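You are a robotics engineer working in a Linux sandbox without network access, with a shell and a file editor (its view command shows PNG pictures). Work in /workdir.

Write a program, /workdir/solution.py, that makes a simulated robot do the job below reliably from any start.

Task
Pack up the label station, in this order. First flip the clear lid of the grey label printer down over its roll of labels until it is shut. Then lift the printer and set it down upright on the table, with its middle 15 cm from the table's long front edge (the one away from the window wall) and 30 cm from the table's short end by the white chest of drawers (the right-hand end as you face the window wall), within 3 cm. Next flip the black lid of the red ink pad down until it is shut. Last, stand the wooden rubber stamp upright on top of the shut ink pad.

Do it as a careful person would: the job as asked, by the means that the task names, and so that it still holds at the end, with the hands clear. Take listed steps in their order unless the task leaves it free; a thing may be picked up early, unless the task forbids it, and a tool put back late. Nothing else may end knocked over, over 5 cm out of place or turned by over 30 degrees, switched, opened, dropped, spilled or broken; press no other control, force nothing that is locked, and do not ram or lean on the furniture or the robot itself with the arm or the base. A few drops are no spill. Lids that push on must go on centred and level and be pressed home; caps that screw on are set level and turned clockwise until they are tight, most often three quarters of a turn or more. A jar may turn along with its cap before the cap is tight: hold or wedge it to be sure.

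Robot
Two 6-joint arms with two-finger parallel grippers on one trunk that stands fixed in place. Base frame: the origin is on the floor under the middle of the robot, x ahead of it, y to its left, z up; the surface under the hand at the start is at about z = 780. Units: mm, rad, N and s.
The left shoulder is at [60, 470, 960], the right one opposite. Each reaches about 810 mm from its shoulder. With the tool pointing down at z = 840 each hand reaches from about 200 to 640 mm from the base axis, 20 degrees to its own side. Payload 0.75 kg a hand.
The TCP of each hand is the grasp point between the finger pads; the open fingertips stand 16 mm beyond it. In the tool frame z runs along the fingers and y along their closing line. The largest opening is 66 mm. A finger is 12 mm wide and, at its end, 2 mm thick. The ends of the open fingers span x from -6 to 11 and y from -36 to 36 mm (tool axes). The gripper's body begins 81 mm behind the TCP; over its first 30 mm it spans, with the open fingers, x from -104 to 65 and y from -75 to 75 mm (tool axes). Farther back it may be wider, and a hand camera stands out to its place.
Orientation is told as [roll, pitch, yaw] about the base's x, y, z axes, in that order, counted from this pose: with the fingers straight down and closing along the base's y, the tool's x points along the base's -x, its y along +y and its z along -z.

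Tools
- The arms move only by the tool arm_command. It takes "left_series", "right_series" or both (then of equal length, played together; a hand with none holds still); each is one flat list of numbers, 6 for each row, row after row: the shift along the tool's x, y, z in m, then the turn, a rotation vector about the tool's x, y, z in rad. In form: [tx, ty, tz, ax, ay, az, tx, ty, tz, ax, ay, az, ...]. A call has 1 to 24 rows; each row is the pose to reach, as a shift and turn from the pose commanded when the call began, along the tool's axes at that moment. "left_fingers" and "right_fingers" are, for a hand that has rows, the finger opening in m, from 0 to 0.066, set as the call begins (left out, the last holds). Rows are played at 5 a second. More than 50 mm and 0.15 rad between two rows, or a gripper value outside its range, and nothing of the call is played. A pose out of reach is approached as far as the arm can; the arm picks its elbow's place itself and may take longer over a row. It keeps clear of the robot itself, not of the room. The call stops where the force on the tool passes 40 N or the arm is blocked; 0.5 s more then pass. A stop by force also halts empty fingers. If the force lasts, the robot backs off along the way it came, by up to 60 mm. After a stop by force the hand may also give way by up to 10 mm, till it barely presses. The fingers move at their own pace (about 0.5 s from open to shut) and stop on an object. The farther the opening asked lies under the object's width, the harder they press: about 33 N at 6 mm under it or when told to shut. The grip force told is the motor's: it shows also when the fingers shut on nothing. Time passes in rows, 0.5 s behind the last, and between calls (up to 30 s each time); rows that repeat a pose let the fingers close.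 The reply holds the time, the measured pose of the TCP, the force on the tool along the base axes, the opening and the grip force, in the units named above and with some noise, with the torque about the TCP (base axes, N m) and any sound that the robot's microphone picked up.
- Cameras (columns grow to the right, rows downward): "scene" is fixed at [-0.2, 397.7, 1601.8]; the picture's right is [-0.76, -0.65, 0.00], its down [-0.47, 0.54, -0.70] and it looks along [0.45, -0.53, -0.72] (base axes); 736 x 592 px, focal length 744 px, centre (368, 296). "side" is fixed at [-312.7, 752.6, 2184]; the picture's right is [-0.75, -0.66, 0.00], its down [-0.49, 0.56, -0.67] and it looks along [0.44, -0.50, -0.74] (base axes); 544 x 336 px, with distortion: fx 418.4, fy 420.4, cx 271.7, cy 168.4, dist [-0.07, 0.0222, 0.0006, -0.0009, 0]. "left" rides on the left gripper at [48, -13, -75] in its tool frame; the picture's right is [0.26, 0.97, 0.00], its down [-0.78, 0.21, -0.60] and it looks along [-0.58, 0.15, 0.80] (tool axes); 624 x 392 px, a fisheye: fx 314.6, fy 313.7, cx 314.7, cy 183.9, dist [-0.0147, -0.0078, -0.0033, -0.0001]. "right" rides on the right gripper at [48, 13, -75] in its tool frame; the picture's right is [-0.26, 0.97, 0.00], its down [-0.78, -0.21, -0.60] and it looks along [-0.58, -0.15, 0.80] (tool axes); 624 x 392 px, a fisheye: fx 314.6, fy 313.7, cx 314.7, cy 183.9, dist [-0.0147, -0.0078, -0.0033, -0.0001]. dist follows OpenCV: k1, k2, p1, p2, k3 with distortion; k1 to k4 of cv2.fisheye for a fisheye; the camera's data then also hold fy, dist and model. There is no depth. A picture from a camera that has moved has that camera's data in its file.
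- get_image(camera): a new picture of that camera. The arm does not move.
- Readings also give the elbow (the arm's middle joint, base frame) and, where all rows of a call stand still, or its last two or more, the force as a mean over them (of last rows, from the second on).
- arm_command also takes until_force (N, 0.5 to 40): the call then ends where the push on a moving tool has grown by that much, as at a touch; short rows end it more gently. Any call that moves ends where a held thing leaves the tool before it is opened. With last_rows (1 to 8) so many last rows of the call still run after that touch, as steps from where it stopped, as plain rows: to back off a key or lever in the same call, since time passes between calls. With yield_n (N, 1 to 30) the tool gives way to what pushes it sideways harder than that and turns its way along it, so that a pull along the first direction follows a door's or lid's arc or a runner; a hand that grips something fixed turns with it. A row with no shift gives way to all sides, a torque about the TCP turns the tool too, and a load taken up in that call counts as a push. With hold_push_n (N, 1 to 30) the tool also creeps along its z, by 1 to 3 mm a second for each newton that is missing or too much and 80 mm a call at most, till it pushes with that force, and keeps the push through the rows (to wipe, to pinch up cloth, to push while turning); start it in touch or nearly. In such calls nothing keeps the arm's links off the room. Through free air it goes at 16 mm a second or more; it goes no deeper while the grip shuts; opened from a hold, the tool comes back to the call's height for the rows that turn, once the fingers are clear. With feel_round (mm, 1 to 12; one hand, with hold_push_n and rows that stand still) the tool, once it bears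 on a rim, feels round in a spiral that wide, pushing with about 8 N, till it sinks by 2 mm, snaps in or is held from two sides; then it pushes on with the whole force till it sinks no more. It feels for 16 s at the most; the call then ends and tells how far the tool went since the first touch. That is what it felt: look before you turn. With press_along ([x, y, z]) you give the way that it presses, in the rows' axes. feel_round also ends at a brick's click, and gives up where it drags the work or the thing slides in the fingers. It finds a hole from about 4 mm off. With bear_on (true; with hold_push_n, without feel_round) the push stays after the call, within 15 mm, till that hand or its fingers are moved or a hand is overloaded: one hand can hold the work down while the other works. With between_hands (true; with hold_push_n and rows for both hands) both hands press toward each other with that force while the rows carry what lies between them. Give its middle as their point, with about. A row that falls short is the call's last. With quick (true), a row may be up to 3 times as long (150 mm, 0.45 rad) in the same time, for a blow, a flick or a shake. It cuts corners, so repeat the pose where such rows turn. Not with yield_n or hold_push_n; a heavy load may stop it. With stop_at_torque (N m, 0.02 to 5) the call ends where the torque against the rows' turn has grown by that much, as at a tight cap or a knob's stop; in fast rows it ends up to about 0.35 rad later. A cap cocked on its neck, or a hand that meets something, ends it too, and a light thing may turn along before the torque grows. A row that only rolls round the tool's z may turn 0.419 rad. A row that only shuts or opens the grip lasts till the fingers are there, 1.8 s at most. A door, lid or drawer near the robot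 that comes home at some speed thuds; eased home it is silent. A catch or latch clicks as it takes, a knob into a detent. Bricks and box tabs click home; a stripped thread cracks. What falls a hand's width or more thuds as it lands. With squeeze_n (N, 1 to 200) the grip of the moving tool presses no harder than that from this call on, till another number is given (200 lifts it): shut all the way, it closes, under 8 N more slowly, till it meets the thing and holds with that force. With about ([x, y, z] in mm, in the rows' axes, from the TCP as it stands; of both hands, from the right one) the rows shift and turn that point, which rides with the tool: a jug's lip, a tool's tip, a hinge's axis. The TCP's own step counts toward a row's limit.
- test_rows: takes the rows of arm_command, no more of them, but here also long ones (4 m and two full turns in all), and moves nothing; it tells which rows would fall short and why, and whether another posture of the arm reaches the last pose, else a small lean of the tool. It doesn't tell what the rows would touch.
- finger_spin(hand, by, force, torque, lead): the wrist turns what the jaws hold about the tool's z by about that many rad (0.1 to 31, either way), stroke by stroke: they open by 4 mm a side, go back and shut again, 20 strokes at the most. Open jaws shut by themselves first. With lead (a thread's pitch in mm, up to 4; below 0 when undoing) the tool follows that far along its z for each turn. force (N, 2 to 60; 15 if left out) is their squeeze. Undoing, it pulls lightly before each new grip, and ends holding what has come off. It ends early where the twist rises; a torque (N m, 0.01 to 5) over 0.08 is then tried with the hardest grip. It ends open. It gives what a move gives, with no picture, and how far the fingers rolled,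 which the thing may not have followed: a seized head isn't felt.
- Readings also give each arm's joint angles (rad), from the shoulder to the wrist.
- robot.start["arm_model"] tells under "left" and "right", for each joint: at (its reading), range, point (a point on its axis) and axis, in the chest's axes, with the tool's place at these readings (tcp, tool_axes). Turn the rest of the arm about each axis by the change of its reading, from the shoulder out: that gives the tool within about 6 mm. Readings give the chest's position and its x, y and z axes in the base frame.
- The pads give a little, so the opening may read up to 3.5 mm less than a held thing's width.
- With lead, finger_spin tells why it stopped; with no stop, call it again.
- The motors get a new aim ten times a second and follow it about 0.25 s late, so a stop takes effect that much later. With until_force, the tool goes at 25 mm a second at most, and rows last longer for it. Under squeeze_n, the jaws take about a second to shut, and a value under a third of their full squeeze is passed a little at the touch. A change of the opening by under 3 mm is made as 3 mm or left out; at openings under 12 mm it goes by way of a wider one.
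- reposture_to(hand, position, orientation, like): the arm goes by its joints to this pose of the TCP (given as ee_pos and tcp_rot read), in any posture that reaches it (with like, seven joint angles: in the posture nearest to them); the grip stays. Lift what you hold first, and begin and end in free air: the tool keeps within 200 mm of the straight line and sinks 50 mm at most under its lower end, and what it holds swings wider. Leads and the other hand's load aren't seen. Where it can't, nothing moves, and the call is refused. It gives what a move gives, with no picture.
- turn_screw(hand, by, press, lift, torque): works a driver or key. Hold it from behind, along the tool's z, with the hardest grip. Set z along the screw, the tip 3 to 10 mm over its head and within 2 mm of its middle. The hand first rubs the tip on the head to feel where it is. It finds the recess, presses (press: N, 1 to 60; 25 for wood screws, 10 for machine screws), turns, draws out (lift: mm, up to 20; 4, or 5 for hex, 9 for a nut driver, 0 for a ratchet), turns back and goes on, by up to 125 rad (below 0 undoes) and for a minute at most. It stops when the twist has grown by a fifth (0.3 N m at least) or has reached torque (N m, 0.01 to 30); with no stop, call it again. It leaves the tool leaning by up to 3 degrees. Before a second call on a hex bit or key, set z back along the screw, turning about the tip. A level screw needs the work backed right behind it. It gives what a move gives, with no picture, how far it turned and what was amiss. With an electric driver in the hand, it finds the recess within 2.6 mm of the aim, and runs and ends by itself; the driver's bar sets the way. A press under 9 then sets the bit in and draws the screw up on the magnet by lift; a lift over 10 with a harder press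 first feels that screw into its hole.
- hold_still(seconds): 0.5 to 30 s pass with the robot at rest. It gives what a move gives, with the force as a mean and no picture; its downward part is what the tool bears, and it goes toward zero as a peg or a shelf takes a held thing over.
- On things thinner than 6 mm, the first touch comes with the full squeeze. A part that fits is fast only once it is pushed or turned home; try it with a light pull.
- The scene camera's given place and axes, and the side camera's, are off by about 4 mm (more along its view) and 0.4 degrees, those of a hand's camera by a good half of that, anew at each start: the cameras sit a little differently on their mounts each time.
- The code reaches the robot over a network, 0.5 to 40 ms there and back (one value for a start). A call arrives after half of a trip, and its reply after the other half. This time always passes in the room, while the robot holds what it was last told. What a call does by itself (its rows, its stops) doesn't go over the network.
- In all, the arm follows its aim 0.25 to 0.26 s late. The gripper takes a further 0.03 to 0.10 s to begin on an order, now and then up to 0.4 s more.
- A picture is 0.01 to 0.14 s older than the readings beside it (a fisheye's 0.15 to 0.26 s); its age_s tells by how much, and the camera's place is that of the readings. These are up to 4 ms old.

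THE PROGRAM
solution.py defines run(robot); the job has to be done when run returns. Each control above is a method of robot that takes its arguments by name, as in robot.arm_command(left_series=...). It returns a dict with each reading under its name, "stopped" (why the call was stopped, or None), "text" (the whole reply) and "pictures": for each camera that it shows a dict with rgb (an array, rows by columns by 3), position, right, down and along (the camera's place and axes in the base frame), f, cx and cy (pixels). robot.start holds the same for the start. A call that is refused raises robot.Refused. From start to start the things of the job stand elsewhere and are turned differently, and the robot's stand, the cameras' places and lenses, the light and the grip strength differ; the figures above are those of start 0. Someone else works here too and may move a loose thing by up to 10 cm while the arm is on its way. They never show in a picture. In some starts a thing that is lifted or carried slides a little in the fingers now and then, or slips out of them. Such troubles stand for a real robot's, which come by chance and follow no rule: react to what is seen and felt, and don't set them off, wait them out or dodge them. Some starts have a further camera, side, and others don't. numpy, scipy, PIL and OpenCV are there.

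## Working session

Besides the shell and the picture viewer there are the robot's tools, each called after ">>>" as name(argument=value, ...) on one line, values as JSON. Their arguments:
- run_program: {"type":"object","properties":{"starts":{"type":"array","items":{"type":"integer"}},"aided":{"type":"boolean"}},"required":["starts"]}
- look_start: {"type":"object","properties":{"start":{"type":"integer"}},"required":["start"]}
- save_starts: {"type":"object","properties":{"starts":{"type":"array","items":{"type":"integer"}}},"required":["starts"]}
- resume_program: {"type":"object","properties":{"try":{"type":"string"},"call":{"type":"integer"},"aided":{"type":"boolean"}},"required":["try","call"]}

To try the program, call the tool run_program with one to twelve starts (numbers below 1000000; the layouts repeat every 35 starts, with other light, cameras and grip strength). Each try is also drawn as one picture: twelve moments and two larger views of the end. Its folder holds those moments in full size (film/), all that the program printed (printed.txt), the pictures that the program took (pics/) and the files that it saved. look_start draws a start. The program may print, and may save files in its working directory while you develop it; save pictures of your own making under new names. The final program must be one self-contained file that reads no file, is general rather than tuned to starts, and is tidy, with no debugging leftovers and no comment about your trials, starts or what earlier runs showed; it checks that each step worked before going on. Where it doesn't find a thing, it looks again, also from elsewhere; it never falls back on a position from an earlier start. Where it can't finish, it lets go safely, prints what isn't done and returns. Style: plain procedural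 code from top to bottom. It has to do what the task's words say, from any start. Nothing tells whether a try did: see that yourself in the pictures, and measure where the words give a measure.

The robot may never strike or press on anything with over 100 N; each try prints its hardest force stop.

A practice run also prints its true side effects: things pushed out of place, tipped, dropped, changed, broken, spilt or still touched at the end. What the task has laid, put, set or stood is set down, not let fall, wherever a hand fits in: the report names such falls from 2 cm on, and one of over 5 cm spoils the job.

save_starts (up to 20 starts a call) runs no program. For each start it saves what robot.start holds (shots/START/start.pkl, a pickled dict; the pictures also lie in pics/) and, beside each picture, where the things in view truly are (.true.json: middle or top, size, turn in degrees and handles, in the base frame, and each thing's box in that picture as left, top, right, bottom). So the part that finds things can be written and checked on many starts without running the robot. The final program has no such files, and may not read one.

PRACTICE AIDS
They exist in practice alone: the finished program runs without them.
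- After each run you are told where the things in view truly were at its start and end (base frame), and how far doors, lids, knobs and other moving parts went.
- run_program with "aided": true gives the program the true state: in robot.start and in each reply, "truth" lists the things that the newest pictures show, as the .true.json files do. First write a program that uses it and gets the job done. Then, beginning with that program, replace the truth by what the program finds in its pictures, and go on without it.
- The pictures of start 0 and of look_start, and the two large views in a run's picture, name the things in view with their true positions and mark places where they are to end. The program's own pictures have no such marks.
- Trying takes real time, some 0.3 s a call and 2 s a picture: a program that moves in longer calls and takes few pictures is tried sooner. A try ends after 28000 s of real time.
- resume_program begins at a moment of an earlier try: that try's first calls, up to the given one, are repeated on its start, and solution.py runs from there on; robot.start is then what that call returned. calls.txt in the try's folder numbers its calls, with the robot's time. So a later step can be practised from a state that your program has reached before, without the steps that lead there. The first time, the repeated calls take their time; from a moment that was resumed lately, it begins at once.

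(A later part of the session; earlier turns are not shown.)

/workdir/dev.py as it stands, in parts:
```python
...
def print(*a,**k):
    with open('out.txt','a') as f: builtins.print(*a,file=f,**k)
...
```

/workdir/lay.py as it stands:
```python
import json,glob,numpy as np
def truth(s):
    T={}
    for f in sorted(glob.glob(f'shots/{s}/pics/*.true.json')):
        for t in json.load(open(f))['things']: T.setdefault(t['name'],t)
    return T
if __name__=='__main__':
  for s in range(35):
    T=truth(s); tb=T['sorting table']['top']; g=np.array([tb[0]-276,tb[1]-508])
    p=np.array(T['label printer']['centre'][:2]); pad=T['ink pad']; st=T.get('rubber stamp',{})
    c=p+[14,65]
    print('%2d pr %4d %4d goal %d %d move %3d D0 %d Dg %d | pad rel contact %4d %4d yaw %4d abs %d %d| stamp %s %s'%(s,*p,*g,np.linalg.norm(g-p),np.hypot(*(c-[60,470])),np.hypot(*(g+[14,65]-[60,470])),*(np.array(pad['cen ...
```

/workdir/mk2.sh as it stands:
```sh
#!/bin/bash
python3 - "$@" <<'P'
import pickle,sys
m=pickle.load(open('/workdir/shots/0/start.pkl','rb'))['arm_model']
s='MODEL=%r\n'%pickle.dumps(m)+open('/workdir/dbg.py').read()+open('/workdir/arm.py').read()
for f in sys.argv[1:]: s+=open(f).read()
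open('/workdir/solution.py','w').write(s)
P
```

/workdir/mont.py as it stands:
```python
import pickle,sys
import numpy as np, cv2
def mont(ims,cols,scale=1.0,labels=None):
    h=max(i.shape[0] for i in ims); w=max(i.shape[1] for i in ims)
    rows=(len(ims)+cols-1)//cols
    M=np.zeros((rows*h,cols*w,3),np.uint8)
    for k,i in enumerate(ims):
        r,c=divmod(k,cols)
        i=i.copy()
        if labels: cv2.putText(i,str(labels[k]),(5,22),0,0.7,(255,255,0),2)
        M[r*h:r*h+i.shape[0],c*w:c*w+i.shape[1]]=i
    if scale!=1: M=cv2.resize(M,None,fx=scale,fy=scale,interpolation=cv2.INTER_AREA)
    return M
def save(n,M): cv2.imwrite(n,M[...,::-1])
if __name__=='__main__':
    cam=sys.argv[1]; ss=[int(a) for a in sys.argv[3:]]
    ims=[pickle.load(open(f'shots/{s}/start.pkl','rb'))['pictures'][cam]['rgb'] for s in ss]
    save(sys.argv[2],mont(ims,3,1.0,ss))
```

```bash
cd /workdir; cat head.txt; cat pad.py; cat main.py
```

```text
"""Pack up the label station: shut the printer's lid, carry the printer to its place,
shut the ink pad's lid and stand the stamp on it. Lengths are in mm."""



# ---------------------------------------------------------------- the ink pad and the stamp
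# The pad's frame has y running toward the hinge of its lid.

KNOB_HEIGHT = 62.0
OVER_PAD = PAD_HEIGHT + 15
FINGERTIP_ROW = 100


def pad_view(frame):
    return view_of('left', frame[0], 35, 150)


def stamp_view(frame):
    return view_of('left', frame[0], 25, 135)


def flip_pad_lid(frame):
    """Come down behind the lid with shut fingers and push it over."""
    path = [at(frame, 0, y, z) for y, z in ((86, 115), (86, 62), (30, 62), (15, 58), (0, 48), (-10, 35))]
    az = outward('left', frame[0])
    tool = aim(az, min(steepest('left', point, az) for point in path))
    travel('left', path[0], tool, fingers=0)
    move('left', [(point, tool) for point in path[1:]], step=10)
    r1('pushed', 'left', frame)  # DEV
    move('left', [(at_height(planned('left')[0], 115), tool)])


def shut_pad_lid():
    frame = None
    for _ in range(3):
        frame = look_at('left', OPEN_PAD, pad_view, frame)
        flip_pad_lid(frame)
        travel('left', *pad_view(frame), fingers=66)
        if not sight('left', OPEN_PAD, frame):
            return look_at('left', SHUT_PAD, pad_view, frame)
    raise Unfinished("the ink pad's lid does not shut")


def knob_pose(point, pitch, lift):
    """The hand's pose around the knob of a stamp that stands so many mm above a point on the table."""
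    tool = aim(outward('left', point), pitch)
    return at_height(point, KNOB_HEIGHT + lift) + tool @ [-3.6, 0, 13], tool


def holds_knob():
    return 24 < opening('left') < 34


def pinch_knob(point, pitch, lift):
    settle('left', knob_pose(point, pitch, lift + 40), fingers=66, within=3)
    settle('left', knob_pose(point, pitch, lift), 8, within=2)
    set_fingers('left', 0)
    r1('knob', 'left', (point, np.eye(3)))  # DEV
    return holds_knob()


def set_stamp_down(point, pitch, lift):
    move('left', [knob_pose(point, pitch, OVER_PAD)], 12)
    settle('left', knob_pose(point, pitch, lift + 8), 4, within=2)
    move('left', [knob_pose(point, pitch, lift - 4)], 2, hold=1)
    r1('set', 'left', (point, np.eye(3)))  # DEV


def pad_stays(pad):
    """Whether the hand's camera, looking past the held stamp, shows the pad where it was."""
    picture = take_picture('left')
    if not picture:
        return False
    dev_log('held', picture); LOG[-1]['pad'] = pad  # DEV
    colours = picture['colours']
    colours['black'][FINGERTIP_ROW:] = 0
    colours['black'][colours['orange'] > 0] = 0
    patch, lid = close_up(picture, pad[0], 130), dict(SHUT_PAD, around=[])
    was = np.r_[pad[0][:2], heading(pad)]
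    place, _ = climb(lambda p: match(patch, lid['parts'], frame_of(p)) - np.sum((p - was) ** 2) / 30, was, (15, 15, 10))
    dprint('held', fmt(place - was), '%.2f' % quality(patch, lid, frame_of(place)))  # DEV
    return apart(place, was) < 15 and quality(patch, lid, frame_of(place)) > 0.1


def carry_stamp(start, lift, pad, pitch, pad_is_sure):
    """Take the pinched stamp low over the table to the pad and lower it onto the lid.
    If the arm is stopped or the pad has been moved, the stamp goes back to where it stood."""
    way = (pad[0] - start) * LEVEL
    near = start + way * max(0, 1 - 125 / np.linalg.norm(way))
    short = pad[0] - 1.5 * (88 - pitch) * yaw_turn(outward('left', pad[0]))[:, 0]
    path = ((start, lift + 14), (near, lift + 14), (near, OVER_PAD), (short, OVER_PAD))
    stopped = move('left', [knob_pose(point, pitch, height) for point, height in path], step=12, hold=2)
    if not stopped and (pad_is_sure or pad_stays(pad)):
        set_stamp_down(pad[0], pitch, PAD_HEIGHT)
    elif holds_knob():
        set_stamp_down(start, pitch, lift)


def let_go_of_knob():
    set_fingers('left', 66)
    tip, tool = planned('left')
    move('left', [(at_height(tip, 130), tool)], 12)


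def stand_stamp_on_pad(pad):
    stamp, on_pad, pad_is_sure = None, None, False
    for _ in range(5):
        model, lift = (STAMP_ON_PAD, PAD_HEIGHT) if on_pad else (STAMP, 0)
        stamp = look_at('left', model, stamp_view, on_pad or stamp)
        pitch = min(steepest('left', at_height(p, KNOB_HEIGHT + 15), outward('left', p)) for p in (stamp[0], pad[0]))
        dprint('pitch', pitch)  # DEV
        if pinch_knob(stamp[0], pitch, lift):
            carry_stamp(stamp[0], lift, pad, pitch, pad_is_sure)
        let_go_of_knob()
        travel('left', *pad_view(pad), fingers=66)
        on_pad = sight('left', STAMP_ON_PAD, pad)
        if on_pad and apart(on_pad[0], pad[0]) < 22:
            return
        before, pad = pad, look_at('left', SHUT_PAD, pad_view, pad)
        pad_is_sure = apart(before[0], pad[0]) < 10
    raise Unfinished('the stamp does not get onto the ink pad')


# ---------------------------------------------------------------- the job

def run(robot):
    begin(robot)
    to_do = ["shut the printer's lid", 'put the printer in its place',
             "shut the ink pad's lid", 'stand the stamp on the ink pad']
    try:
        park('left')
        printer = shut_printer_lid()
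        to_do.pop(0)
        move_printer(printer)
        to_do.pop(0)
        park('right')
        pad = shut_pad_lid()
        to_do.pop(0)
        stand_stamp_on_pad(pad)
        print('The label station is packed up.')
    except (Unfinished, robot.Refused) as reason:
        print(f'Stopped because {reason}. Not done: {"; ".join(to_do)}.')
    for hand in HANDS:
        try:
            park(hand)
        except (Unfinished, robot.Refused) as reason:
            print(f'The {hand} hand is not drawn back because {reason}.')
    dprint('END', to_do); dev_save()  # DEV
```

```bash
cd /workdir; cat arm.py; cat look.py
```

```text
import numpy as np
import cv2
from scipy.spatial.transform import Rotation

HANDS = ('left', 'right')
TABLE_Z = 780.0
UP = np.array([0.0, 0.0, 1.0])
LEVEL = np.array([1.0, 1.0, 0.0])
STATE = {}


class Unfinished(Exception):
    """A step cannot be completed."""


# ---------------------------------------------------------------- geometry
# A pose or frame is a pair (point, axes) in the base frame; a hand's point is between its fingertips.

def turn(vector):
    return Rotation.from_rotvec(vector).as_matrix()


def turn_between(a, b):
    return Rotation.from_matrix(b @ a.T).as_rotvec()


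def yaw_turn(degrees):
    return turn([0, 0, np.radians(degrees)])


def azimuth(v):
    return np.degrees(np.arctan2(v[1], v[0]))


def heading(frame):
    return azimuth(frame[1][:, 0])


def unit(v):
    return v / np.linalg.norm(v)


def apart(a, b):
    """The level distance between two points."""
    return np.linalg.norm((a - b)[:2])


def at(frame, *point):
    return frame[0] + frame[1] @ np.array(point, float)


def at_height(point, height):
    return np.array([point[0], point[1], TABLE_Z + height])


def aim(az, pitch):
    """Tool axes with the fingers toward az, pitched down by so many degrees, and closing level."""
    ahead, y, _ = yaw_turn(az).T
    z = ahead * np.cos(np.radians(pitch)) - UP * np.sin(np.radians(pitch))
    return np.c_[np.cross(y, z), y, z]


def between(a, b, step, swing=0.13):
    """Poses from a (left out) to b, at most step mm and swing rad apart."""
    w = turn_between(a[1], b[1])
    n = max(1, int(np.ceil(max(np.linalg.norm(b[0] - a[0]) / step, np.linalg.norm(w) / swing))))
    return [(a[0] + (b[0] - a[0]) * k / n, turn(w * k / n) @ a[1]) for k in range(1, n + 1)]


# ---------------------------------------------------------------- arm kinematics

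JOINTS = [0, 1, 3, 4, 5, 6]
TOOL_DOWN = np.diag([-1.0, 1.0, -1.0])
TIP = 16.0
WRIST = 216.0
STIFFNESS = np.array([150.0, 140.0, 240.0, 75.0, 80.0, 60.0])
ZERO_DOUBT = np.radians([1.4, 0.5, 0.5, 2.5, 2.5, 3.5])


def forward(hand, q):
    """Fingertip point, tool axes, Jacobian at the fingertips and a point on each joint's axis."""
    m = STATE['model'][hand]
    R, t = np.eye(3), STATE['chest']
    points, axes = [], []
    for i, angle in zip(JOINTS, q):
        a, p = unit(np.array(m['axis'][i])), np.array(m['point'][i])
        points.append(R @ p + t)
        axes.append(R @ a)
        step = turn(a * (angle - m['at'][i]))
        t = t + R @ (p - step @ p)
        R = R @ step
    u, _, vt = np.linalg.svd(R @ np.array(m['tool_axes']).T)
    tool = u @ vt
    tip = R @ np.array(m['tcp']) + t + TIP * tool[:, 2]
    points, axes = np.array(points), np.array(axes)
    return tip, tool, np.vstack([np.cross(axes, tip - points).T / 1000, axes.T]), points


def inverse(hand, tip, tool, q):
    """The joint angles near q that come closest to a pose."""
    low, high = np.array(STATE['model'][hand]['range'])[JOINTS].T
    weight = np.array([1, 1, 1, 0.3, 0.3, 0.3])
    for _ in range(80):
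        p, R, J, _ = forward(hand, q)
        miss = np.r_[(tip - p) / 1000, turn_between(R, tool)] * weight
        if np.abs(miss).max() < 2e-5:
            break
        J = J * weight[:, None]
        d = np.linalg.solve(J.T @ J + 1e-5 * np.eye(6), J.T @ miss)
        q = np.clip(q + d * min(1, 0.2 / np.abs(d).max()), low, high)
    return q


def shoulder(hand):
    return np.array(STATE['model'][hand]['point'][1]) + STATE['chest']


def stretch(hand, tip, tool):
    """Distance from the shoulder to the wrist."""
    return np.linalg.norm(tip - WRIST * tool[:, 2] - shoulder(hand))


def outward(hand, point):
    return azimuth(point - shoulder(hand))


def steepest(hand, tip, az, most=88, least=35, limit=540):
    """The steepest pitch toward az that reaches a point without stretching the arm too far."""
    return next((p for p in range(most, least, -1) if stretch(hand, tip, aim(az, p)) < limit), least)


# ---------------------------------------------------------------- moving the soft arms

def note(reply):
    """Keep the readings and the sounds of a reply."""
    if 'time' in reply:
        STATE['reading'] = reply
    STATE['heard'] += ' '.join(line for line in reply.get('text', '').split('\n') if line.startswith('heard'))
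    dev_reply(reply)  # DEV
    return reply


def read_joints(hand):
    return np.array(STATE['reading'][hand + '_joint angles'])[JOINTS]


def read_pose(hand):
    r = STATE['reading']
    tool = Rotation.from_euler('xyz', r[hand + '_tcp_rot']).as_matrix() @ TOOL_DOWN
    return np.array(r[hand + '_ee_pos']) + TIP * tool[:, 2], tool


def joints(hand):
    """The joint angles, corrected for what the hand's camera has shown of their zeros."""
    return read_joints(hand) + STATE[hand]['zero']


def measured(hand):
    return forward(hand, joints(hand))[:2]


def planned(hand):
    return forward(hand, STATE[hand]['q'])[:2]


def shortfall(hand):
    return planned(hand)[0] - measured(hand)[0]


def opening(hand):
    return STATE['reading'][hand + '_grip_width']


def restart_plan(hand):
    STATE[hand].update(command=read_pose(hand), q=joints(hand), way=np.zeros(6), load=np.zeros(3), trim=np.zeros(6))


def play(hand, rows, fingers):
    """Send commanded fingertip poses; returns why they were stopped, if they were."""
    for first in range(0, len(rows), 24):
        p, R = STATE[hand]['command']
        tcp = p - TIP * R[:, 2]
        call = {hand + '_series': [float(v) for t, T in rows[first:first + 24] for v in np.r_[
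            R.T @ (t - TIP * T[:, 2] - tcp) / 1000, Rotation.from_matrix(R.T @ T).as_rotvec()]]}
        if fingers is not None:
            call[hand + '_fingers'] = fingers / 1000
        reply = note(STATE['robot'].arm_command(**call))
        if reply['stopped'] or 'out of reach' in reply['text']:
            restart_plan(hand)
            return reply['stopped'] or 'out of reach'
        STATE[hand]['command'] = rows[first:first + 24][-1]
    return None


def command_for(hand, q, way):
    """The pose to command so that the joints come to rest at q despite sag, load and friction."""
    arm = STATE[hand]
    _, tool, J, points = forward(hand, q)
    lever = apart(points[4] + 100 * tool[:, 2], points[0])
    sag = np.array([0, 5.8e-5 * lever - 0.005, 0.0058, 0, 0, 0]) + J[:3].T @ arm['load'] / STIFFNESS
    friction = np.array([0.001, 3.7e-5 * lever, 0.0072, 0.002, 0.003, 0.003])
    return forward(hand, q - arm['zero'] - sag + friction * way - arm['trim'])[:2]


def by_turns(hand, before, q, way):
    """Commands that drive shoulder and elbow one after the other, the rising one first.
    Near full stretch their friction together would read as a force that stops the arm."""
    rising, sinking = (1, 2) if way[1] < 0 else (2, 1)
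    stages = np.linspace(before, q, 2 + int(abs(q[1] - before[1]) / 0.014))
    rise, sink = way.copy(), way.copy()
    rise[sinking], sink[rising] = -0.4, 0.4
    commands = []
    for a, b in zip(stages, stages[1:]):
        commands += [command_for(hand, np.where(np.arange(6) == sinking, a, b), rise)] * 2
        commands += [command_for(hand, b, sink)] * 2
    return commands


def move(hand, poses, step=40, push=0.0, fingers=None, hold=0):
    """Take the fingertips through poses, at step mm a row. push is the upward force expected on the hand."""
    arm = STATE[hand]
    line = [planned(hand)]
    for pose in poses:
        line += between(line[-1], pose, step)
    rows = [arm['command']]
    for pose, load in zip(line[1:], np.linspace(arm['load'], push * UP, len(line))[1:]):
        before, q = arm['q'], inverse(hand, *pose, arm['q'])
        way = np.clip(arm['way'] + (q - before) / 0.001, -1, 1)
        arm.update(q=q, way=way, load=load)
        strained = way[1] * way[2] < -0.5 and stretch(hand, *pose) > 568
        for command in by_turns(hand, before, q, way) if strained else [command_for(hand, q, way)]:
            rows += between(rows[-1], command, 45, 0.145)
    return play(hand, rows[1:] + rows[-1:] * hold, fingers)


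def settle(hand, pose, step=20, push=0.0, fingers=None, within=1.5):
    """Move to a pose and take out what the soft joints leave of the way."""
    stopped = move(hand, [pose], step, push, fingers, hold=1)
    for _ in range(3):
        if stopped or np.linalg.norm(shortfall(hand)) < within:
            break
        _, tool, J, _ = forward(hand, joints(hand))
        J = J * np.array([1, 1, 1, 0.15, 0.15, 0.15])[:, None]
        miss = np.r_[shortfall(hand) / 1000, 0.15 * turn_between(tool, planned(hand)[1])]
        STATE[hand]['trim'] -= 0.8 * np.linalg.solve(J.T @ J + 1e-4 * np.eye(6), J.T @ miss)
        stopped = move(hand, [pose], push=push, hold=1)
    return stopped


def set_fingers(hand, width):
    move(hand, [planned(hand)], push=STATE[hand]['load'][2], fingers=width, hold=4)


def travel(hand, tip, tool, fingers=None):
    """Go up, across above everything that stands on the work area and down to a pose, and come to rest there."""
    STATE[hand]['trim'] = np.zeros(6)
    for _ in range(3):
        here, held = planned(hand)
        top = STATE['clear height'] if apart(here, tip) > 60 else 0
        path = [(at_height(p, max(p[2] - TABLE_Z, top)), R) for p, R in ((here, held), (tip, tool))]
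        if not move(hand, path + [(tip, tool)], fingers=fingers, hold=2):
            return
    raise Unfinished(f'the {hand} arm is stopped on its way')


def begin(robot):
    robot.start.setdefault('arm_model', pickle.loads(MODEL))  # DEV
    STATE.update(robot=robot, reading=robot.start, heard='', model=robot.start['arm_model'],
                 chest=np.array(robot.start['chest position'], float))
    STATE['fixed cameras'] = [camera for camera in ('scene', 'side') if camera in robot.start['pictures']]
    STATE['clear height'] = 220
    dev_reply(robot.start)  # DEV
    for hand in HANDS:
        STATE[hand] = {'zero': np.zeros(6), 'doubt': np.diag(ZERO_DOUBT ** 2), 'mount': np.zeros(3), 'mount fit': 0.2}
        restart_plan(hand)


# ---------------------------------------------------------------- finding the things

PARKED = {'left': (np.array([330.0, 480.0, 1040.0]), aim(0, 82)),
          'right': (np.array([330.0, -440.0, 1040.0]), aim(0, 82))}
TOUR = {'left': ((330, 380), (480, 330), (330, 200), (480, 150), (400, 20)),
        'right': ((420, -140), (400, -10), (420, -290))}
FINGER_EDGES = np.array([[(12.6, 43, -20), (8.8, 33, 0), (-1.5, 33, 0), (-3.8, 33, -26)],
                         [(-6.6, -33, -26), (-1.3, -33, 0), (8.6, -33, 0), (13.7, -38, -20)]])


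def park(hand):
    travel(hand, *PARKED[hand], fingers=66)


def learn_mount(hand, picture):
    """Where the open fingers show in a hand's picture tells how its camera is shifted on its mount."""
    edges = FINGER_EDGES if hand == 'right' else FINGER_EDGES[:, ::-1] * [1, -1, 1]
    tip, tool = measured(hand)
    points = tip + np.linspace(edges[:, :-1], edges[:, 1:], 12).reshape(12, -1, 3) @ tool.T
    along = np.diff(pixels(picture, points), axis=0)[1:]
    outside = along[..., ::-1] * [-1, 1] / np.linalg.norm(along, axis=-1, keepdims=True)
    light = np.log(cv2.GaussianBlur(picture['rgb'].astype(np.float32).mean(axis=2), (0, 0), 1.0) + 6)

    def contrast(shift, width):
        where = pixels(picture, points[1:-1] - tool @ shift)
        step = sample(light, where + width * outside) - sample(light, where - width * outside)
        return np.clip(step, -0.3, 0.5).mean() - 0.0002 * shift @ shift
    shift, _ = climb(lambda s: contrast(s, 3), np.zeros(3), (2.5, 2, 2.5), 10)
    shift, fit = climb(lambda s: contrast(s, 1.2), shift, (0.6, 0.6, 0.6), 8)
    dprint('  mount', hand, fmt(shift, 4, 1), '%.2f' % fit)  # DEV
    if fit > STATE[hand]['mount fit']:
        STATE[hand].update({'mount': shift, 'mount fit': fit})


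def take_picture(camera):
    picture = dict(note(STATE['robot'].get_image(camera=camera))['pictures'][camera])
    if camera in HANDS:
        (read_tip, read_tool), (tip, tool) = forward(camera, read_joints(camera))[:2], measured(camera)
        R = tool @ read_tool.T
        picture.update({k: R @ picture[k] for k in ('right', 'down', 'along')},
                       position=tip + R @ (picture['position'] - read_tip))
        if opening(camera) > 65:
            learn_mount(camera, picture)
        picture['position'] = picture['position'] + tool @ STATE[camera]['mount']
    return read_colours(picture, camera)


def learn_zeros(hand, picture, model, frame, yaw):
    """Things stand flat on the table, so any lean or height that a hand's camera sees in them is
    an error in the zeros of its joints. Corrects the zeros and returns the frame as it then is."""
    arm, middle = STATE[hand], middle_of(model)
    tip, _, J, _ = forward(hand, joints(hand))
    centre = at(frame, *middle)
    shifts = lambda point: 1000 * J[:3] + np.cross(J[3:].T, point - tip).T
    H = np.vstack([J[3:], shifts(centre)[2]])
    error = np.r_[turn_between(frame[1], yaw_turn(heading(frame) if yaw is None else yaw)),
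                  TABLE_Z + middle[2] - centre[2]]
    noise = np.r_[np.radians([model['lean'], model['lean'], 90 if yaw is None else 1.5]), 3.5]
    doubt = arm['doubt'] + np.diag(0.1 * ZERO_DOUBT) ** 2
    gain = doubt @ H.T @ np.linalg.inv(H @ doubt @ H.T + np.diag(noise ** 2))
    change = gain @ error
    arm.update(zero=arm['zero'] + change, q=arm['q'] + change, doubt=doubt - gain @ H @ doubt)
    centre, camera = (p + shifts(p) @ change for p in (centre, picture['position']))
    centre = camera + (centre - camera) * (TABLE_Z + middle[2] - camera[2]) / (centre - camera)[2]
    axes = yaw_turn(azimuth(turn(J[3:] @ change) @ frame[1][:, 0]))
    return centre - axes @ middle, axes


def sight(camera, model, near=None, yaw=None):
    """The frame of a thing in a new picture, or None if it isn't clearly there.
    yaw is its heading as a fixed camera saw it, if that is how it was found."""
    picture = take_picture(camera)
    place, fit = find(picture, model, near) if picture else (None, -1)
    if fit < 0.15:
        dprint('  sight', camera, dev_name(model), 'none %.2f' % fit)  # DEV
        if picture: dev_log('none', picture)  # DEV
        return None
    frame, fit = refine(picture, model, place)
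    dev_sight(camera, picture, model, frame, fit)  # DEV
    if fit < (0.4 if camera in HANDS else 0.25):
        return None
    if camera not in HANDS:
        return frame
    unmoved = yaw is not None and apart(frame[0], near[0]) < 45 and abs((heading(frame) - yaw + 180) % 360 - 180) < 12
    return learn_zeros(camera, picture, model, frame, yaw if unmoved else None)


def view_of(hand, point, back, height):
    """A pose a little short of a point, as seen from the shoulder, from which the hand's camera shows it."""
    az = outward(hand, point)
    tip = at_height(point - back * yaw_turn(az)[:, 0], height)
    return tip, aim(az, steepest(hand, tip, az, 84))


def guesses(hand, model, last):
    """Places to try for a thing, each with its heading if a fixed camera saw it: where it last was, what the
    fixed cameras show, also with the arms out of their way, and what the hand sees on a tour over the table."""
    yield last, None
    for arms_aside in (False, True):
        if arms_aside:
            park('left')
            park('right')
        for camera in STATE['fixed cameras']:
            frame = sight(camera, model)
            yield frame, frame and heading(frame)
    for x, y in TOUR[hand]:
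        travel(hand, *view_of(hand, np.array([x, y, TABLE_Z]), 110, 240), fingers=66)
        yield sight(hand, model), None


def look_at(hand, model, viewpoint, last=None):
    """Bring a hand's camera to a thing until it is seen where it is expected."""
    for frame, yaw in guesses(hand, model, last):
        for _ in range(4):
            if frame is None:
                break
            travel(hand, *viewpoint(frame), fingers=66)
            expected, frame, yaw = frame, sight(hand, model, frame, yaw), None
            if frame and apart(frame[0], expected[0]) < 12:
                return frame
    raise Unfinished(f'the {model["name"]} is not found')
```

```bash
cd /workdir; cat see.py; cat runs/047_start3530/calls.txt | sed -n 48,64p | cut -c1-300
```

```text
# ---------------------------------------------------------------- seeing

PATCH = 160


def box(x, y, z):
    return np.array([[a, b, c] for a in x for b in y for c in z], float)


def rings(middle, *radii_and_heights):
    return np.array([[middle[0] + r * np.cos(a), middle[1] + r * np.sin(a), z]
                     for r, z in radii_and_heights for a in np.arange(16) * np.pi / 8])


def pad_model(lid_angle):
    lid = (box((-54, 54), (-35.5, 37), (9.5, 15.5)) - PAD_HINGE) @ turn([-np.radians(lid_angle), 0, 0]).T + PAD_HINGE
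    parts = [('black', box((-54, 54), (-34, 34), (1, 8))), ('red', box((-50, 50), (-31, 31), (11,))), ('black', lid)]
    if lid_angle == 0:
        return dict(name='shut ink pad', parts=parts[::2], mark=('black', (0, 0, 15), 30), reach=105, lean=2.5,
                    around=[('not black', box((-72, 72), (-52, 52), (0, 15)))])
    return dict(name='open ink pad', parts=parts, mark=('red', (0, 0, 11), 20), reach=125, lean=1.5, around=[])


# A model lists convex coloured parts in the thing's own frame, whose origin is on the table;
# its mark is the colour, place and size of the spot by which it is first picked out.
PAD_HINGE = np.array([0.0, 37.0, 8.0])
PRINTER = dict(name='label printer', mark=('green', (-48, -40, 80), 8), reach=85, lean=1.5, around=[], parts=[
    ('navy', box((-25.5, -10), (-24, 23.5), (76,))),
    ('green', rings((-48, -40), (10.5, 76), (10.5, 80.5))),
    ('red', box((-58.5, -36.5), (33.5, 46.5), (76, 83.5))),
    ('green', box((-20, -0.5), (-56, -35.5), (76, 86))),
    ('green', box((-22, -17), (-56, -35.5), (76, 100)))])
STAMP = dict(name='rubber stamp', mark=('orange', (0, 0, 35), 12), reach=75, lean=2.5,
             around=[('not orange', rings((0, 0), (42, 0), (42, 18), (24, 80)))], parts=[
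    ('orange', box((-31, 31), (-14, 14), (4, 15))),
    ('orange', rings((0, 0), (8, 15), (6.5, 37.5))),
    ('orange', rings((0, 0), (6.5, 37.5), (14, 55), (15.5, 62), (13.5, 70), (6, 76), (1, 78)))])
OPEN_PAD, SHUT_PAD = pad_model(100), pad_model(0)
PAD_HEIGHT = 15.0
STAMP_ON_PAD = dict(STAMP, name='stamp on the ink pad', mark=('orange', (0, 0, 35 + PAD_HEIGHT), 12),
                    around=[('black', rings((0, 0), (34, PAD_HEIGHT)))],
                    parts=[(colour, corners + PAD_HEIGHT * UP) for colour, corners in STAMP['parts']])


def pixels(picture, points):
    """Where points of the base frame show in a picture."""
    d = (points - picture['position']) @ np.array([picture['right'], picture['down'], picture['along']]).T
    flat = d[..., :2] / np.maximum(d[..., 2:], 1e-3)
    r = np.linalg.norm(flat, axis=-1, keepdims=True) + 1e-9
    k = picture.get('dist')
    if picture.get('model') == 'fisheye':
        a = np.arctan(r)
        flat = flat * a / r * np.polyval(np.r_[k[::-1], 1], a * a)
    elif k is not None:
        flat = flat * np.polyval([k[4], k[1], k[0], 1], np.minimum(r * r, 2))
    return flat * [picture['f'], picture.get('fy', picture['f'])] + [picture['cx'], picture['cy']]


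def sample(layer, where):
    where = np.clip(where, -10, 2000).astype(np.float32)
    return cv2.remap(layer, where[..., 0], where[..., 1], cv2.INTER_LINEAR)


def plane(xs, ys, z):
    return np.stack(np.broadcast_arrays(xs[:, None], ys[None, :], z), axis=-1)


def unhidden(picture, camera):
    """Ones where the picture is not covered by the robot's own arms or fingers."""
    mask = np.ones(picture['rgb'].shape[:2], np.float32)
    if camera in HANDS:
        mask[:] = np.hypot(*(np.indices(mask.shape) - np.array([picture['cy'], picture['cx']])[:, None, None])) < 315
        for outline in FINGER_OUTLINES:
            outline = np.array(outline)
            cv2.fillPoly(mask, [outline if camera == 'right' else outline * [-1, 1] + [629, 0]], 0)
    return mask


FINGER_OUTLINES = ([(218, 130), (236, 165), (206, 392), (0, 392), (0, 235), (90, 215)],
                   [(402, 84), (500, 98), (624, 132), (624, 392), (505, 392), (404, 125)])


def ramp(value, middle, width):
    return np.clip((value - middle) / width, -1, 1)


def read_colours(picture, camera):
    """Adds maps from -1 to 1 of how much each pixel has each colour, judged against the wood near it."""
    R, G, B = np.log(cv2.GaussianBlur(picture['rgb'].astype(np.float32), (0, 0), 0.7) + 6).transpose(2, 0, 1)
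    tone = np.stack([R - G, R - B, (R + G + B) / 3], axis=-1)
    free = unhidden(picture, camera)
    table = pixels(picture, plane(np.arange(300, 620, 4.), np.arange(-520, 520, 4.), TABLE_Z))
    spots = sample(tone, table)[sample(free, table) > 0.99]
    spots = spots[(np.abs(spots[:, 0] - 0.05) < 0.2) & (np.abs(spots[:, 1] - 0.25) < 0.4) & (spots[:, 2] > 3.5)]
    if len(spots) < 50:
        return None
    usual = near = np.median(spots[spots[:, 1] >= np.percentile(spots[:, 1], 30)], axis=0)
    wide = lambda layer: cv2.blur(cv2.blur(layer, (61, 61)), (61, 61))
    for _ in range(2):
        redder, warmer, lighter = (tone - near).transpose(2, 0, 1)
        black = np.clip(-warmer / 0.28, -0.5, 1) - lighter / 0.8 - 1.1
        wood = (free * (black < -0.2) * (np.abs(redder) < 0.11) * (np.abs(warmer + 0.05) < 0.23)).astype(np.float32)
        near = (wide(tone * wood[..., None]) + 0.02 * usual) / (wide(wood)[..., None] + 0.02)
    redder, warmer, lighter = (tone - near).transpose(2, 0, 1)
    black = np.clip(-warmer / 0.28, -0.5, 1) - lighter / 0.8 - 1.1
    red = ramp(redder, 0.5, 0.15)
    colours = {
        'red': red,
        'green': ramp(G - np.maximum(R, B), 0.15, 0.1),
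        'orange': np.minimum.reduce([ramp(redder + warmer, 0.27, 0.12), ramp(warmer - redder, 0, 0.06), -red]),
        'black': np.minimum.reduce([ramp(black, 0, 0.3), ramp(warmer - redder, -0.48, 0.08), -red]),
        'navy': np.minimum.reduce([ramp(black, 0.4, 0.4), -ramp(redder, 0.1, 0.1), -ramp(G - B, 0.15, 0.1)]),
        'wood': 2 * wood - 1}
    colours['not black'] = -colours['black']
    colours['not orange'] = -colours['orange']
    return dict(picture, camera=camera, free=free, tone=tone,
                colours={c: (m * free).astype(np.float32) for c, m in colours.items()})


def close_up(picture, middle, reach):
    """The colour maps around a point, resampled as a plain pinhole camera would show them."""
    along = middle - picture['position']
    right = unit(np.cross(picture['down'], along))
    axes = np.array([right, unit(np.cross(along, right)), unit(along)])
    f = PATCH / 2 * np.linalg.norm(along) / reach
    grid = (np.arange(PATCH) - PATCH / 2) / f
    where = pixels(picture, picture['position'] + plane(grid, grid, 1.0).swapaxes(0, 1) @ axes)
    layers = np.stack([np.zeros((PATCH, PATCH))] + [sample(m, where) for m in picture['colours'].values()], axis=-1)
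    return dict(position=picture['position'], axes=axes, f=f, layers=layers.astype(np.float32).ravel(), where=where,
                labels={c: k for k, c in enumerate(picture['colours'], 1)}, first=np.arange(PATCH ** 2) * layers.shape[-1])


def draw(patch, parts, frame):
    labels = np.zeros((PATCH, PATCH), np.uint8)
    to_camera, origin = patch['axes'] @ frame[1], patch['axes'] @ (frame[0] - patch['position'])
    for colour, corners in parts:
        d = corners @ to_camera.T + origin
        flat = (d[:, :2] / np.maximum(d[:, 2:], 10) * patch['f'] + PATCH / 2) * 16
        cv2.fillConvexPoly(labels, cv2.convexHull(flat.astype(np.int32)), patch['labels'][colour], shift=4)
    return labels.ravel()


def match(patch, parts, frame):
    return float(patch['layers'][patch['first'] + draw(patch, parts, frame)].sum())


def climb(score, start, steps, rounds=14, seed=0):
    """Search around start for the highest score, with a cloud of trials that shrinks onto the best."""
    rng = np.random.default_rng(seed)
    mean, spread = np.array(start, float), np.diag(np.array(steps, float) ** 2)
    for _ in range(rounds):
        trials = rng.multivariate_normal(mean, spread, 8 * len(mean) + 6)
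        best = trials[np.argsort([-score(t) for t in trials])[:len(mean) + 2]]
        spread = 0.55 * spread + 0.45 * (best - mean).T @ (best - mean) / len(best) * 0.8
        mean = best.mean(axis=0)
    return mean, score(mean)


def frame_of(place):
    return np.array([place[0], place[1], TABLE_Z]), yaw_turn(place[2])


def middle_of(model):
    return np.mean([corners.mean(axis=0) for _, corners in model['parts']], axis=0)


def candidates(picture, model, near):
    """The points of the work area that look most like the model's mark."""
    colour, point, size = model['mark']
    spots = plane(np.arange(170, 680, 3.0), np.arange(-480, 560, 3.0), TABLE_Z + point[2])
    seen = np.maximum(sample(picture['colours'][colour], pixels(picture, spots)), 0)
    spot = cv2.GaussianBlur(seen, (0, 0), size / 3) - cv2.GaussianBlur(seen, (0, 0), size * 0.6)
    peaks = (spot == cv2.dilate(spot, np.ones((7, 7)))) & (spot > 0.02)
    if near is not None:
        peaks &= np.linalg.norm((spots - near[0] - near[1] @ point)[..., :2], axis=-1) < 140
    return spots[peaks][np.argsort(-spot[peaks])[:5]]


def quality(patch, model, frame):
    """Mean agreement of a model's colours with the picture; hidden parts count as none."""
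    parts = model['around'] + model['parts']
    labels = draw(patch, parts, frame)
    values = patch['layers'][patch['first'] + labels]
    shares = [(values[labels == k].sum(), (labels == k).sum()) for k in {patch['labels'][c] for c, _ in parts}]
    weights = np.sqrt([n for _, n in shares])
    return float(sum(v / max(n, 1) * w for (v, n), w in zip(shares, weights)) / max(weights.sum(), 1))


def find(picture, model, near=None):
    """The best place (x, y, yaw) for a model on the table, and how well it fits there."""
    parts, mark = model['parts'], np.array(model['mark'][1], float)
    trials = []
    for spot in candidates(picture, model, near):
        patch = close_up(picture, spot, model['reach'] + 50)
        size = 0.8 * model['mark'][2]
        for yaw in range(-180, 180, 15):
            around = [np.r_[(spot - yaw_turn(yaw) @ (mark + [0, shift, 0]))[:2], yaw] for shift in (-size, 0, size)]
            trials.append(max(((quality(patch, model, frame_of(p)), p, patch) for p in around), key=lambda t: t[0]))
    found = []
    for _, place, patch in sorted(trials, key=lambda t: -t[0])[:5]:
        place, _ = climb(lambda p: match(patch, parts, frame_of(p)), place, (6, 6, 6), 9)
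        found.append((quality(patch, model, frame_of(place)), place))
    fit, place = max(found, key=lambda t: t[0], default=(-1, None))
    return place, fit


def refine(picture, model, place):
    """The model's frame as this camera sees it. A hand's camera is not quite where it is read,
    so for it the frame may also lean and stand off the table."""
    parts = model['parts']
    middle = middle_of(model)
    origin, axes = frame_of(place)
    centre = origin + axes @ middle
    ray = (centre - picture['position']) / (centre - picture['position'])[2]
    patch = close_up(picture, centre, model['reach'])
    free = 6 if picture['camera'] in HANDS else 3

    def frame(v):
        v = np.r_[v, 0, 0, 0]
        R = turn(np.radians([v[4], v[5], 0])) @ yaw_turn(place[2] + v[2])
        return centre + [v[0], v[1], 0] + v[3] * ray - R @ middle, R
    doubt = np.array([np.inf, np.inf, np.inf, 12, 3.5, 3.5])[:free]
    v, _ = climb(lambda v: match(patch, parts, frame(v)) - 5 * np.sum((v / doubt) ** 2),
                 np.zeros(free), (2, 2, 2, 6, 2.5, 2.5)[:free], 4 * free)
    return frame(v), quality(patch, model, frame(v))
48 83.1 s arm_command
49 83.1 s get_image
50 83.3 s get_image
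51 85.6 s arm_command
52 85.6 s get_image
53 87.8 s arm_command
54 87.8 s get_image
55 89.8 s arm_command
56 89.8 s get_image
57 91.7 s arm_command
58 91.8 s get_image
59 92.1 s get_image
60 93.9 s arm_command
61 93.9 s get_image
62 97.9 s arm_command
63 99.5 s arm_command
64 99.5 s get_image
```

View /workdir/runs/047_start3530/film.png

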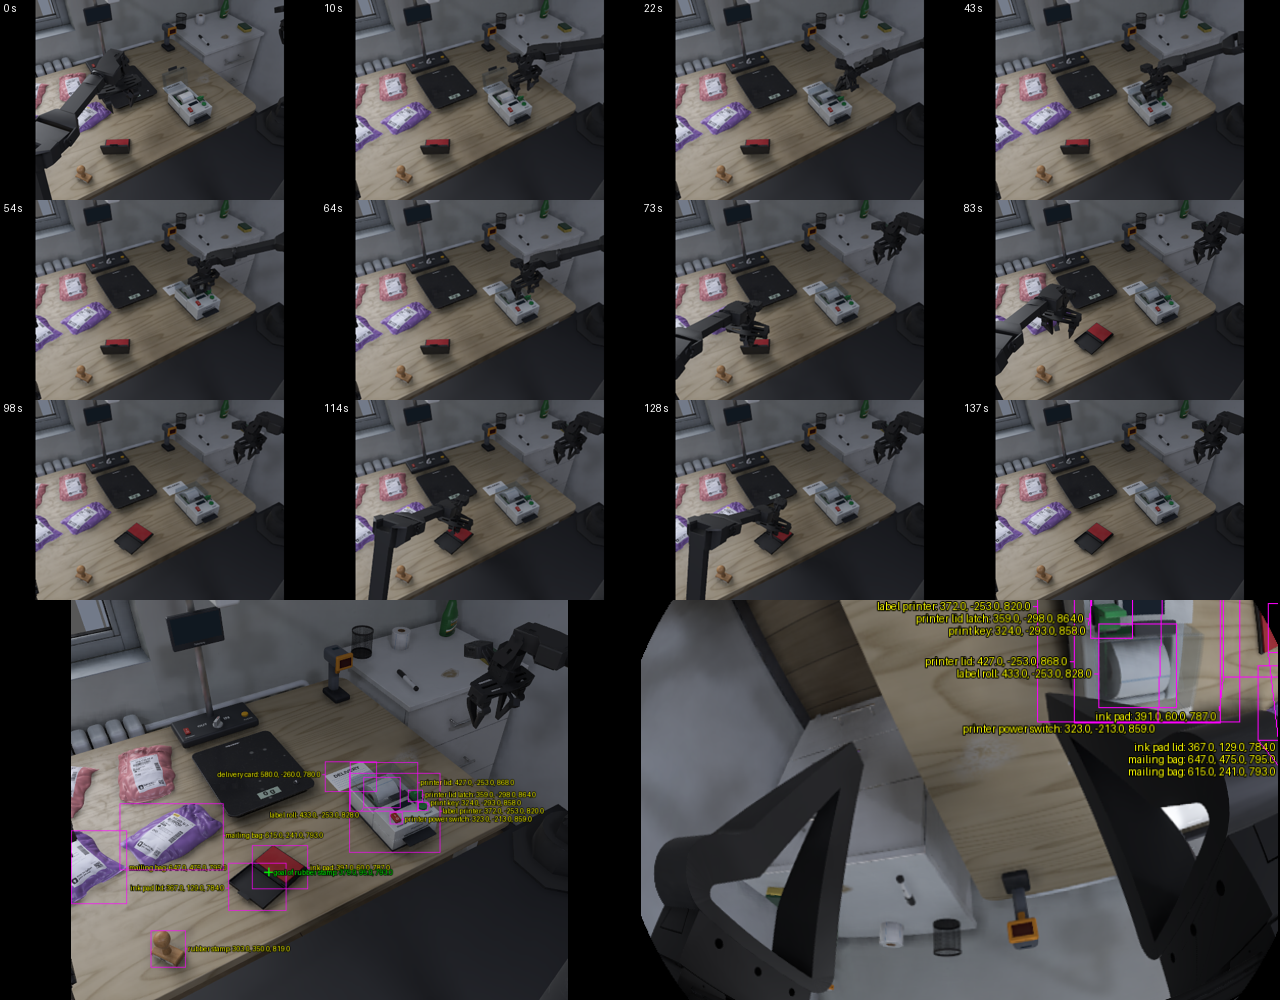

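```bash
cd /workdir; cat runs/047_start3530/calls.txt | sed -n 36,50p; cat vt.py | head -60; cat dbg.py
```

```text
36 62.7 s arm_command
37 64.2 s arm_command
38 64.3 s get_image
39 67.3 s arm_command
40 67.3 s get_image
41 70.6 s arm_command
42 70.6 s get_image
43 73.4 s arm_command
44 77.6 s arm_command
45 78.8 s arm_command
46 80.9 s arm_command
47 80.9 s get_image
48 83.1 s arm_command
49 83.1 s get_image
50 83.3 s get_image
import pickle,glob,json,time
exec(open('dbg.py').read()); exec(open('arm.py').read()); exec(open('see.py').read())
from mont import *
from lay import truth as tr0
STATE.update(model=pickle.load(open('shots/0/start.pkl','rb'))['arm_model'],chest=np.array([0,0,960.]))
def logs(pat='031_*'):
    for d in sorted(p[:-8] for p in glob.glob('runs/'+pat+'/log.pkl')):
        for l in pickle.load(open(d+'/log.pkl','rb')):
            l['start']=int(d.split('start')[1]); yield l
def colour_view(p):
    c=p['colours']; o=np.full(p['rgb'].shape,128.)
    for k,col in (('wood',(200,190,150)),('black',(0,0,0)),('navy',(0,0,110)),('orange',(255,160,0)),('green',(0,255,0)),('red',(255,0,0))):
        w=np.clip(c[k],0,1)[...,None]; o=o*(1-w)+w*np.array(col)
    o[p['free']<0.5]=p['rgb'][p['free']<0.5]*2.0+60
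    return np.clip(o,0,255).astype(np.uint8)

def overlay(p,model,frame,size=320):
    parts=model['parts']; mid=np.mean([q.mean(0) for _,q in parts],0)
    pa=close_up(p,frame[0]+frame[1]@mid,model['reach'])
    w=cv2.resize(pa['where'].astype(np.float32),(size,size),interpolation=cv2.INTER_LINEAR)
    im=cv2.remap(p['rgb'],w[...,0],w[...,1],cv2.INTER_CUBIC); im=(255*(im/255.)**0.7).astype(np.uint8)
    for c,q in parts:
        if c.startswith('not'): continue
        d=(q@frame[1].T+frame[0]-pa['position'])@pa['axes'].T
        f=((d[:,:2]/d[:,2:]*pa['f']+PATCH/2+0.5)*size/PATCH-0.5)*16
        cv2.polylines(im,[cv2.convexHull(f.astype(np.int32))],True,(0,255,255),1,cv2.LINE_AA,4)
    return im
def wrap(a,m=360): return (a+m/2)%m-m/2
MODELS={'label printer':(lambda:PRINTER,90,360),'ink pad':(lambda:pad_model(100),0,360),'rubber stamp':(lambda:STAMP,0,180)}
import pickle, builtins
import numpy as np
np.set_printoptions(precision=1,suppress=True,linewidth=200)
def dprint(*a,**k):
    with open('out.txt','a') as f: builtins.print(*a,file=f,**k)
def fmt(v,w=4,p=0): return ' '.join('%*.*f'%(w,p,x) for x in v)
def dev_reply(r):
    for t in r.get('truth',[]): STATE.setdefault('T',{})[t['name']]=t
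    if 'time' not in r or r is STATE['robot'].start: return
    extra=[l for l in r.get('text','').split('\n') if not l.startswith(('left_','right_','time','chest','left joints','right joints','truth','stops so far'))]
    if extra: dprint('  >>',[l[:110] for l in extra])
def snap(c='scene'):
    return note(STATE['robot'].get_image(camera=c))
def truth(n): return STATE['T'][n]
def lag(hand):
    q = read_joints(hand)
    return q - inverse(hand, *STATE[hand]['command'], q)
def pose_text():
    T={t['name']:t for t in snap().get('truth',[])}
    t=truth('label printer'); c=np.array(t['centre'])
    y=[T[n]['axis'] for n in ('printer lid','printer power switch') if n in T]
    x=-np.array(T['printer lid latch']['axis']) if 'printer lid latch' in T else None
    o=' P %s yaw %d tilt %d'%(fmt(c),t['yaw']+90,t['tilt'])
    if y and x is not None:
        y=np.array(y[0]); R=np.c_[x,y,np.cross(x,y)]
        o+=' FL,FR,RL,RR '+fmt([(c+R@[a,b,-40])[2]-780 for a,b in((-81,65),(-81,-65),(109,65),(109,-65))],3)
    return o
LOG=[]
def dev_log(tag,picture):
    LOG.append(dict(tag=tag,hand=picture['camera'],pic={k:v for k,v in picture.items() if k not in('colours','tone','free')},truth=dict(STATE.get('T',{})),width={h:opening(h) for h in HANDS},zero={h:STATE[h]['zero'].copy() for h in HANDS},q={h:read_joints(h) for h in HANDS}))
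def dev_save():
    pickle.dump(LOG,open('log.pkl','wb'))
def dev_name(model):
    return {'green':'label printer','orange':'rubber stamp'}.get(model['mark'][0],'ink pad')
def dev_sight(camera,picture,model,frame,fit):
    n=dev_name(model); t=STATE.get('T',{}).get(n)
    dev_log(n+' '+model['mark'][0],picture)
    o='  t%3.0f %-5s %-7s q%.2f at %s yaw %4.0f lean %.1f'%(STATE['reading']['time'],camera,n.split()[1],fit,fmt(frame[0]),azimuth(frame[1][:,0]),np.degrees(np.arccos(min(1,frame[1][2,2]))))
    if t: o+=' | true %s yaw %d tilt %d'%(fmt(t['centre'][:2]),t['yaw']+90*(n=='label printer'),t['tilt'])
    if camera in HANDS: o+=' zero '+fmt(np.degrees(STATE[camera]['zero']),4,1)
    dprint(o)
def r1(tag,h='right',frame=None,pic=False):
    tip=measured(h)[0]
    if frame is not None: tip=frame[1].T@(tip-frame[0])
    r=STATE['reading']
    dprint('%-6s t%3.0f tip %s d%3.0f e%s F%s lag%s w%.1f g%.0f'%(tag,r['time'],fmt(tip),stretch(h,*measured(h)),fmt(-shortfall(h),3),fmt(r[h+'_ft_force'],3),fmt(1000*lag(h)[:3],3),r[h+'_grip_width'],r[h+'_gripper_force']),pose_text() if pic and 'T' in STATE else '')
def latch(tag):
    v=None
    for c in ('right','scene'):
        T={t['name']:t for t in snap(c).get('truth',[])}
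        if 'printer lid latch' in T: v=T['printer lid latch']['now']; break
    t=truth('label printer'); tip=measured('right')[0]
    dprint('LATCH %-8s %s  P %s yaw %d tilt %d tip %s e %s w%.1f'%(tag,v,fmt(t['centre']),t['yaw']+90,t['tilt'],fmt(tip),fmt(-shortfall('right'),4,1),opening('right')))
```

View /workdir/runs/047_start3530/film/06_73s.png

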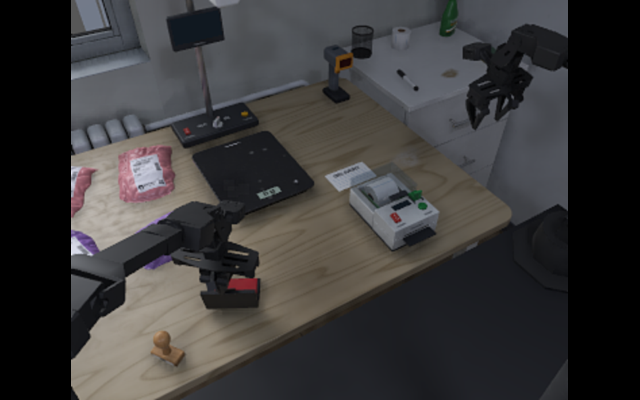

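View /workdir/runs/047_start3530/pics/052_left.png

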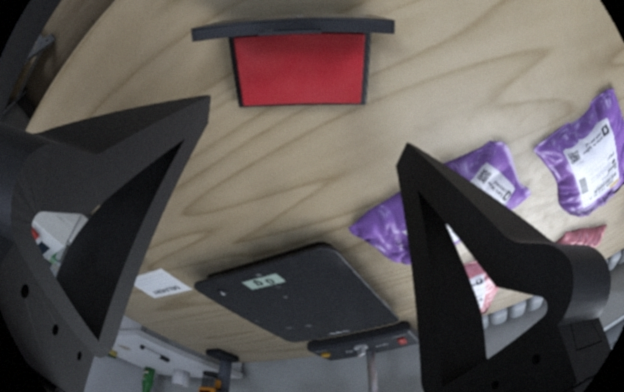

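```bash
cd /workdir; cp solution.py old/solution_047.py; cat b.sh; cat > solution.py <<'EOF'
def run(robot):
    for c in ('scene','side','left'):
        r=robot.get_image(camera=c)
        for t in r.get('truth',[]):
            if 'pad' in t['name']: print(c,r['time'],t)
EOF
```

```text
./mk2.sh see.py look.py table.py printer.py pad.py ${1:-main.py} && python3 -c "import solution"
```

>>> resume_program(try="047_start3530", call=44, aided=true)

```text
start 3530: the program crashed; ended at 78 s after 1 calls; force stops 0; side effects: ink pad was pushed out of place; ink pad lid is still touched; picture: runs/048_start3530/film.png
truly, at the start (base frame, mm): printer lid middle [533.0, -219.0, 890.0], turned to 105.0 degrees (shut 0.0, open 105.0); label printer middle [385.0, -219.0, 820.0], turned -90.0 degrees; sorting table top [656.0, 258.0, 780.0], turned -90.0 degrees; ink pad lid middle [333.0, 202.0, 822.0], turned to 100.3 degrees (shut 0.0, open 178.0); rubber stamp middle [303.0, 350.0, 819.0], turned -145.0 degrees; ink pad middle [375.0, 179.0, 787.0], turned 62.0 degrees; printer power switch middle [336.0, -179.0, 859.0], turned to -12.0 degrees (shut -12.0, open 12.0); mailing bag middle [615.0, 241.0, 793.0], turned -164.0 degrees; label roll middle [429.0, -219.0, 828.0], turned 0.0 degrees
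truly, at the end (base frame, mm): printer lid middle [427.0, -253.0, 868.0], turned to -0.0 degrees (shut 0.0, open 105.0); label printer middle [372.0, -253.0, 820.0], turned -90.0 degrees; sorting table top [656.0, 258.0, 780.0], turned -90.0 degrees; ink pad lid middle [368.0, 124.0, 807.0], turned to 139.5 degrees (shut 0.0, open 178.0); rubber stamp middle [303.0, 350.0, 819.0], turned -145.0 degrees; ink pad middle [391.0, 61.0, 787.0], turned 20.0 degrees; printer lid latch middle [359.0, -298.0, 864.0], slid to -0.0 (shut 0.0, open 6.0); mailing bag middle [615.0, 241.0, 793.0], turned -164.0 degrees; print key middle [324.0, -293.0, 858.0], slid to -0.0 (shut 0.0, open 3.0); printer power switch middle [323.0, -213.0, 859.0], turned to -12.0 degrees (shut -12.0, open 12.0); label roll middle [433.0, -253.0, 828.0], turned 180.0 degrees; parcel scale tare button middle [605.0, -101.0, 809.0], slid to -0.0 (shut 0.0, open 2.0); parcel scale middle [720.0, -20.0, 794.0], turned -90.0 degrees; mailing bag middle [647.0, 475.0, 795.0], turned -70.0 degrees; delivery card middle [580.0, -260.0, 780.0], turned -90.0 degrees
truly, parts that move: printer lid turns from 0 (shut) to 105 (open) degrees: 105 at the start, -0 to 105 on the way, -0 at the end; ink pad lid turns from 0 (shut) to 178 (open) degrees: 100.3 at the start, 100.3 to 139.5 on the way, 139.5 at the end; printer power switch turns from -12 (shut) to 12 (open) degrees: -12 at the start, -12 to -12 on the way, -12 at the end; print key slides from 0 (shut) to 3 (open) mm: -0 at the start, -0 to -0 on the way, -0 at the end; printer lid latch slides from 0 (shut) to 6 (open) mm: -0 at the start, -0 to 2.9 on the way, -0 at the end; parcel scale tare button slides from 0 (shut) to 2 (open) mm: -0 at the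 start, -0 to -0 on the way, -0 at the end; clear key slides from 0 (shut) to 3 (open) mm: -0 at the start, -0 to -0 on the way, -0 at the end
Traceback (most recent call last):
  File "solution.py", line 5, in run
    if 'pad' in t['name']: print(c,r['time'],t)
                                   ~^^^^^^^^
KeyError: 'time'
```

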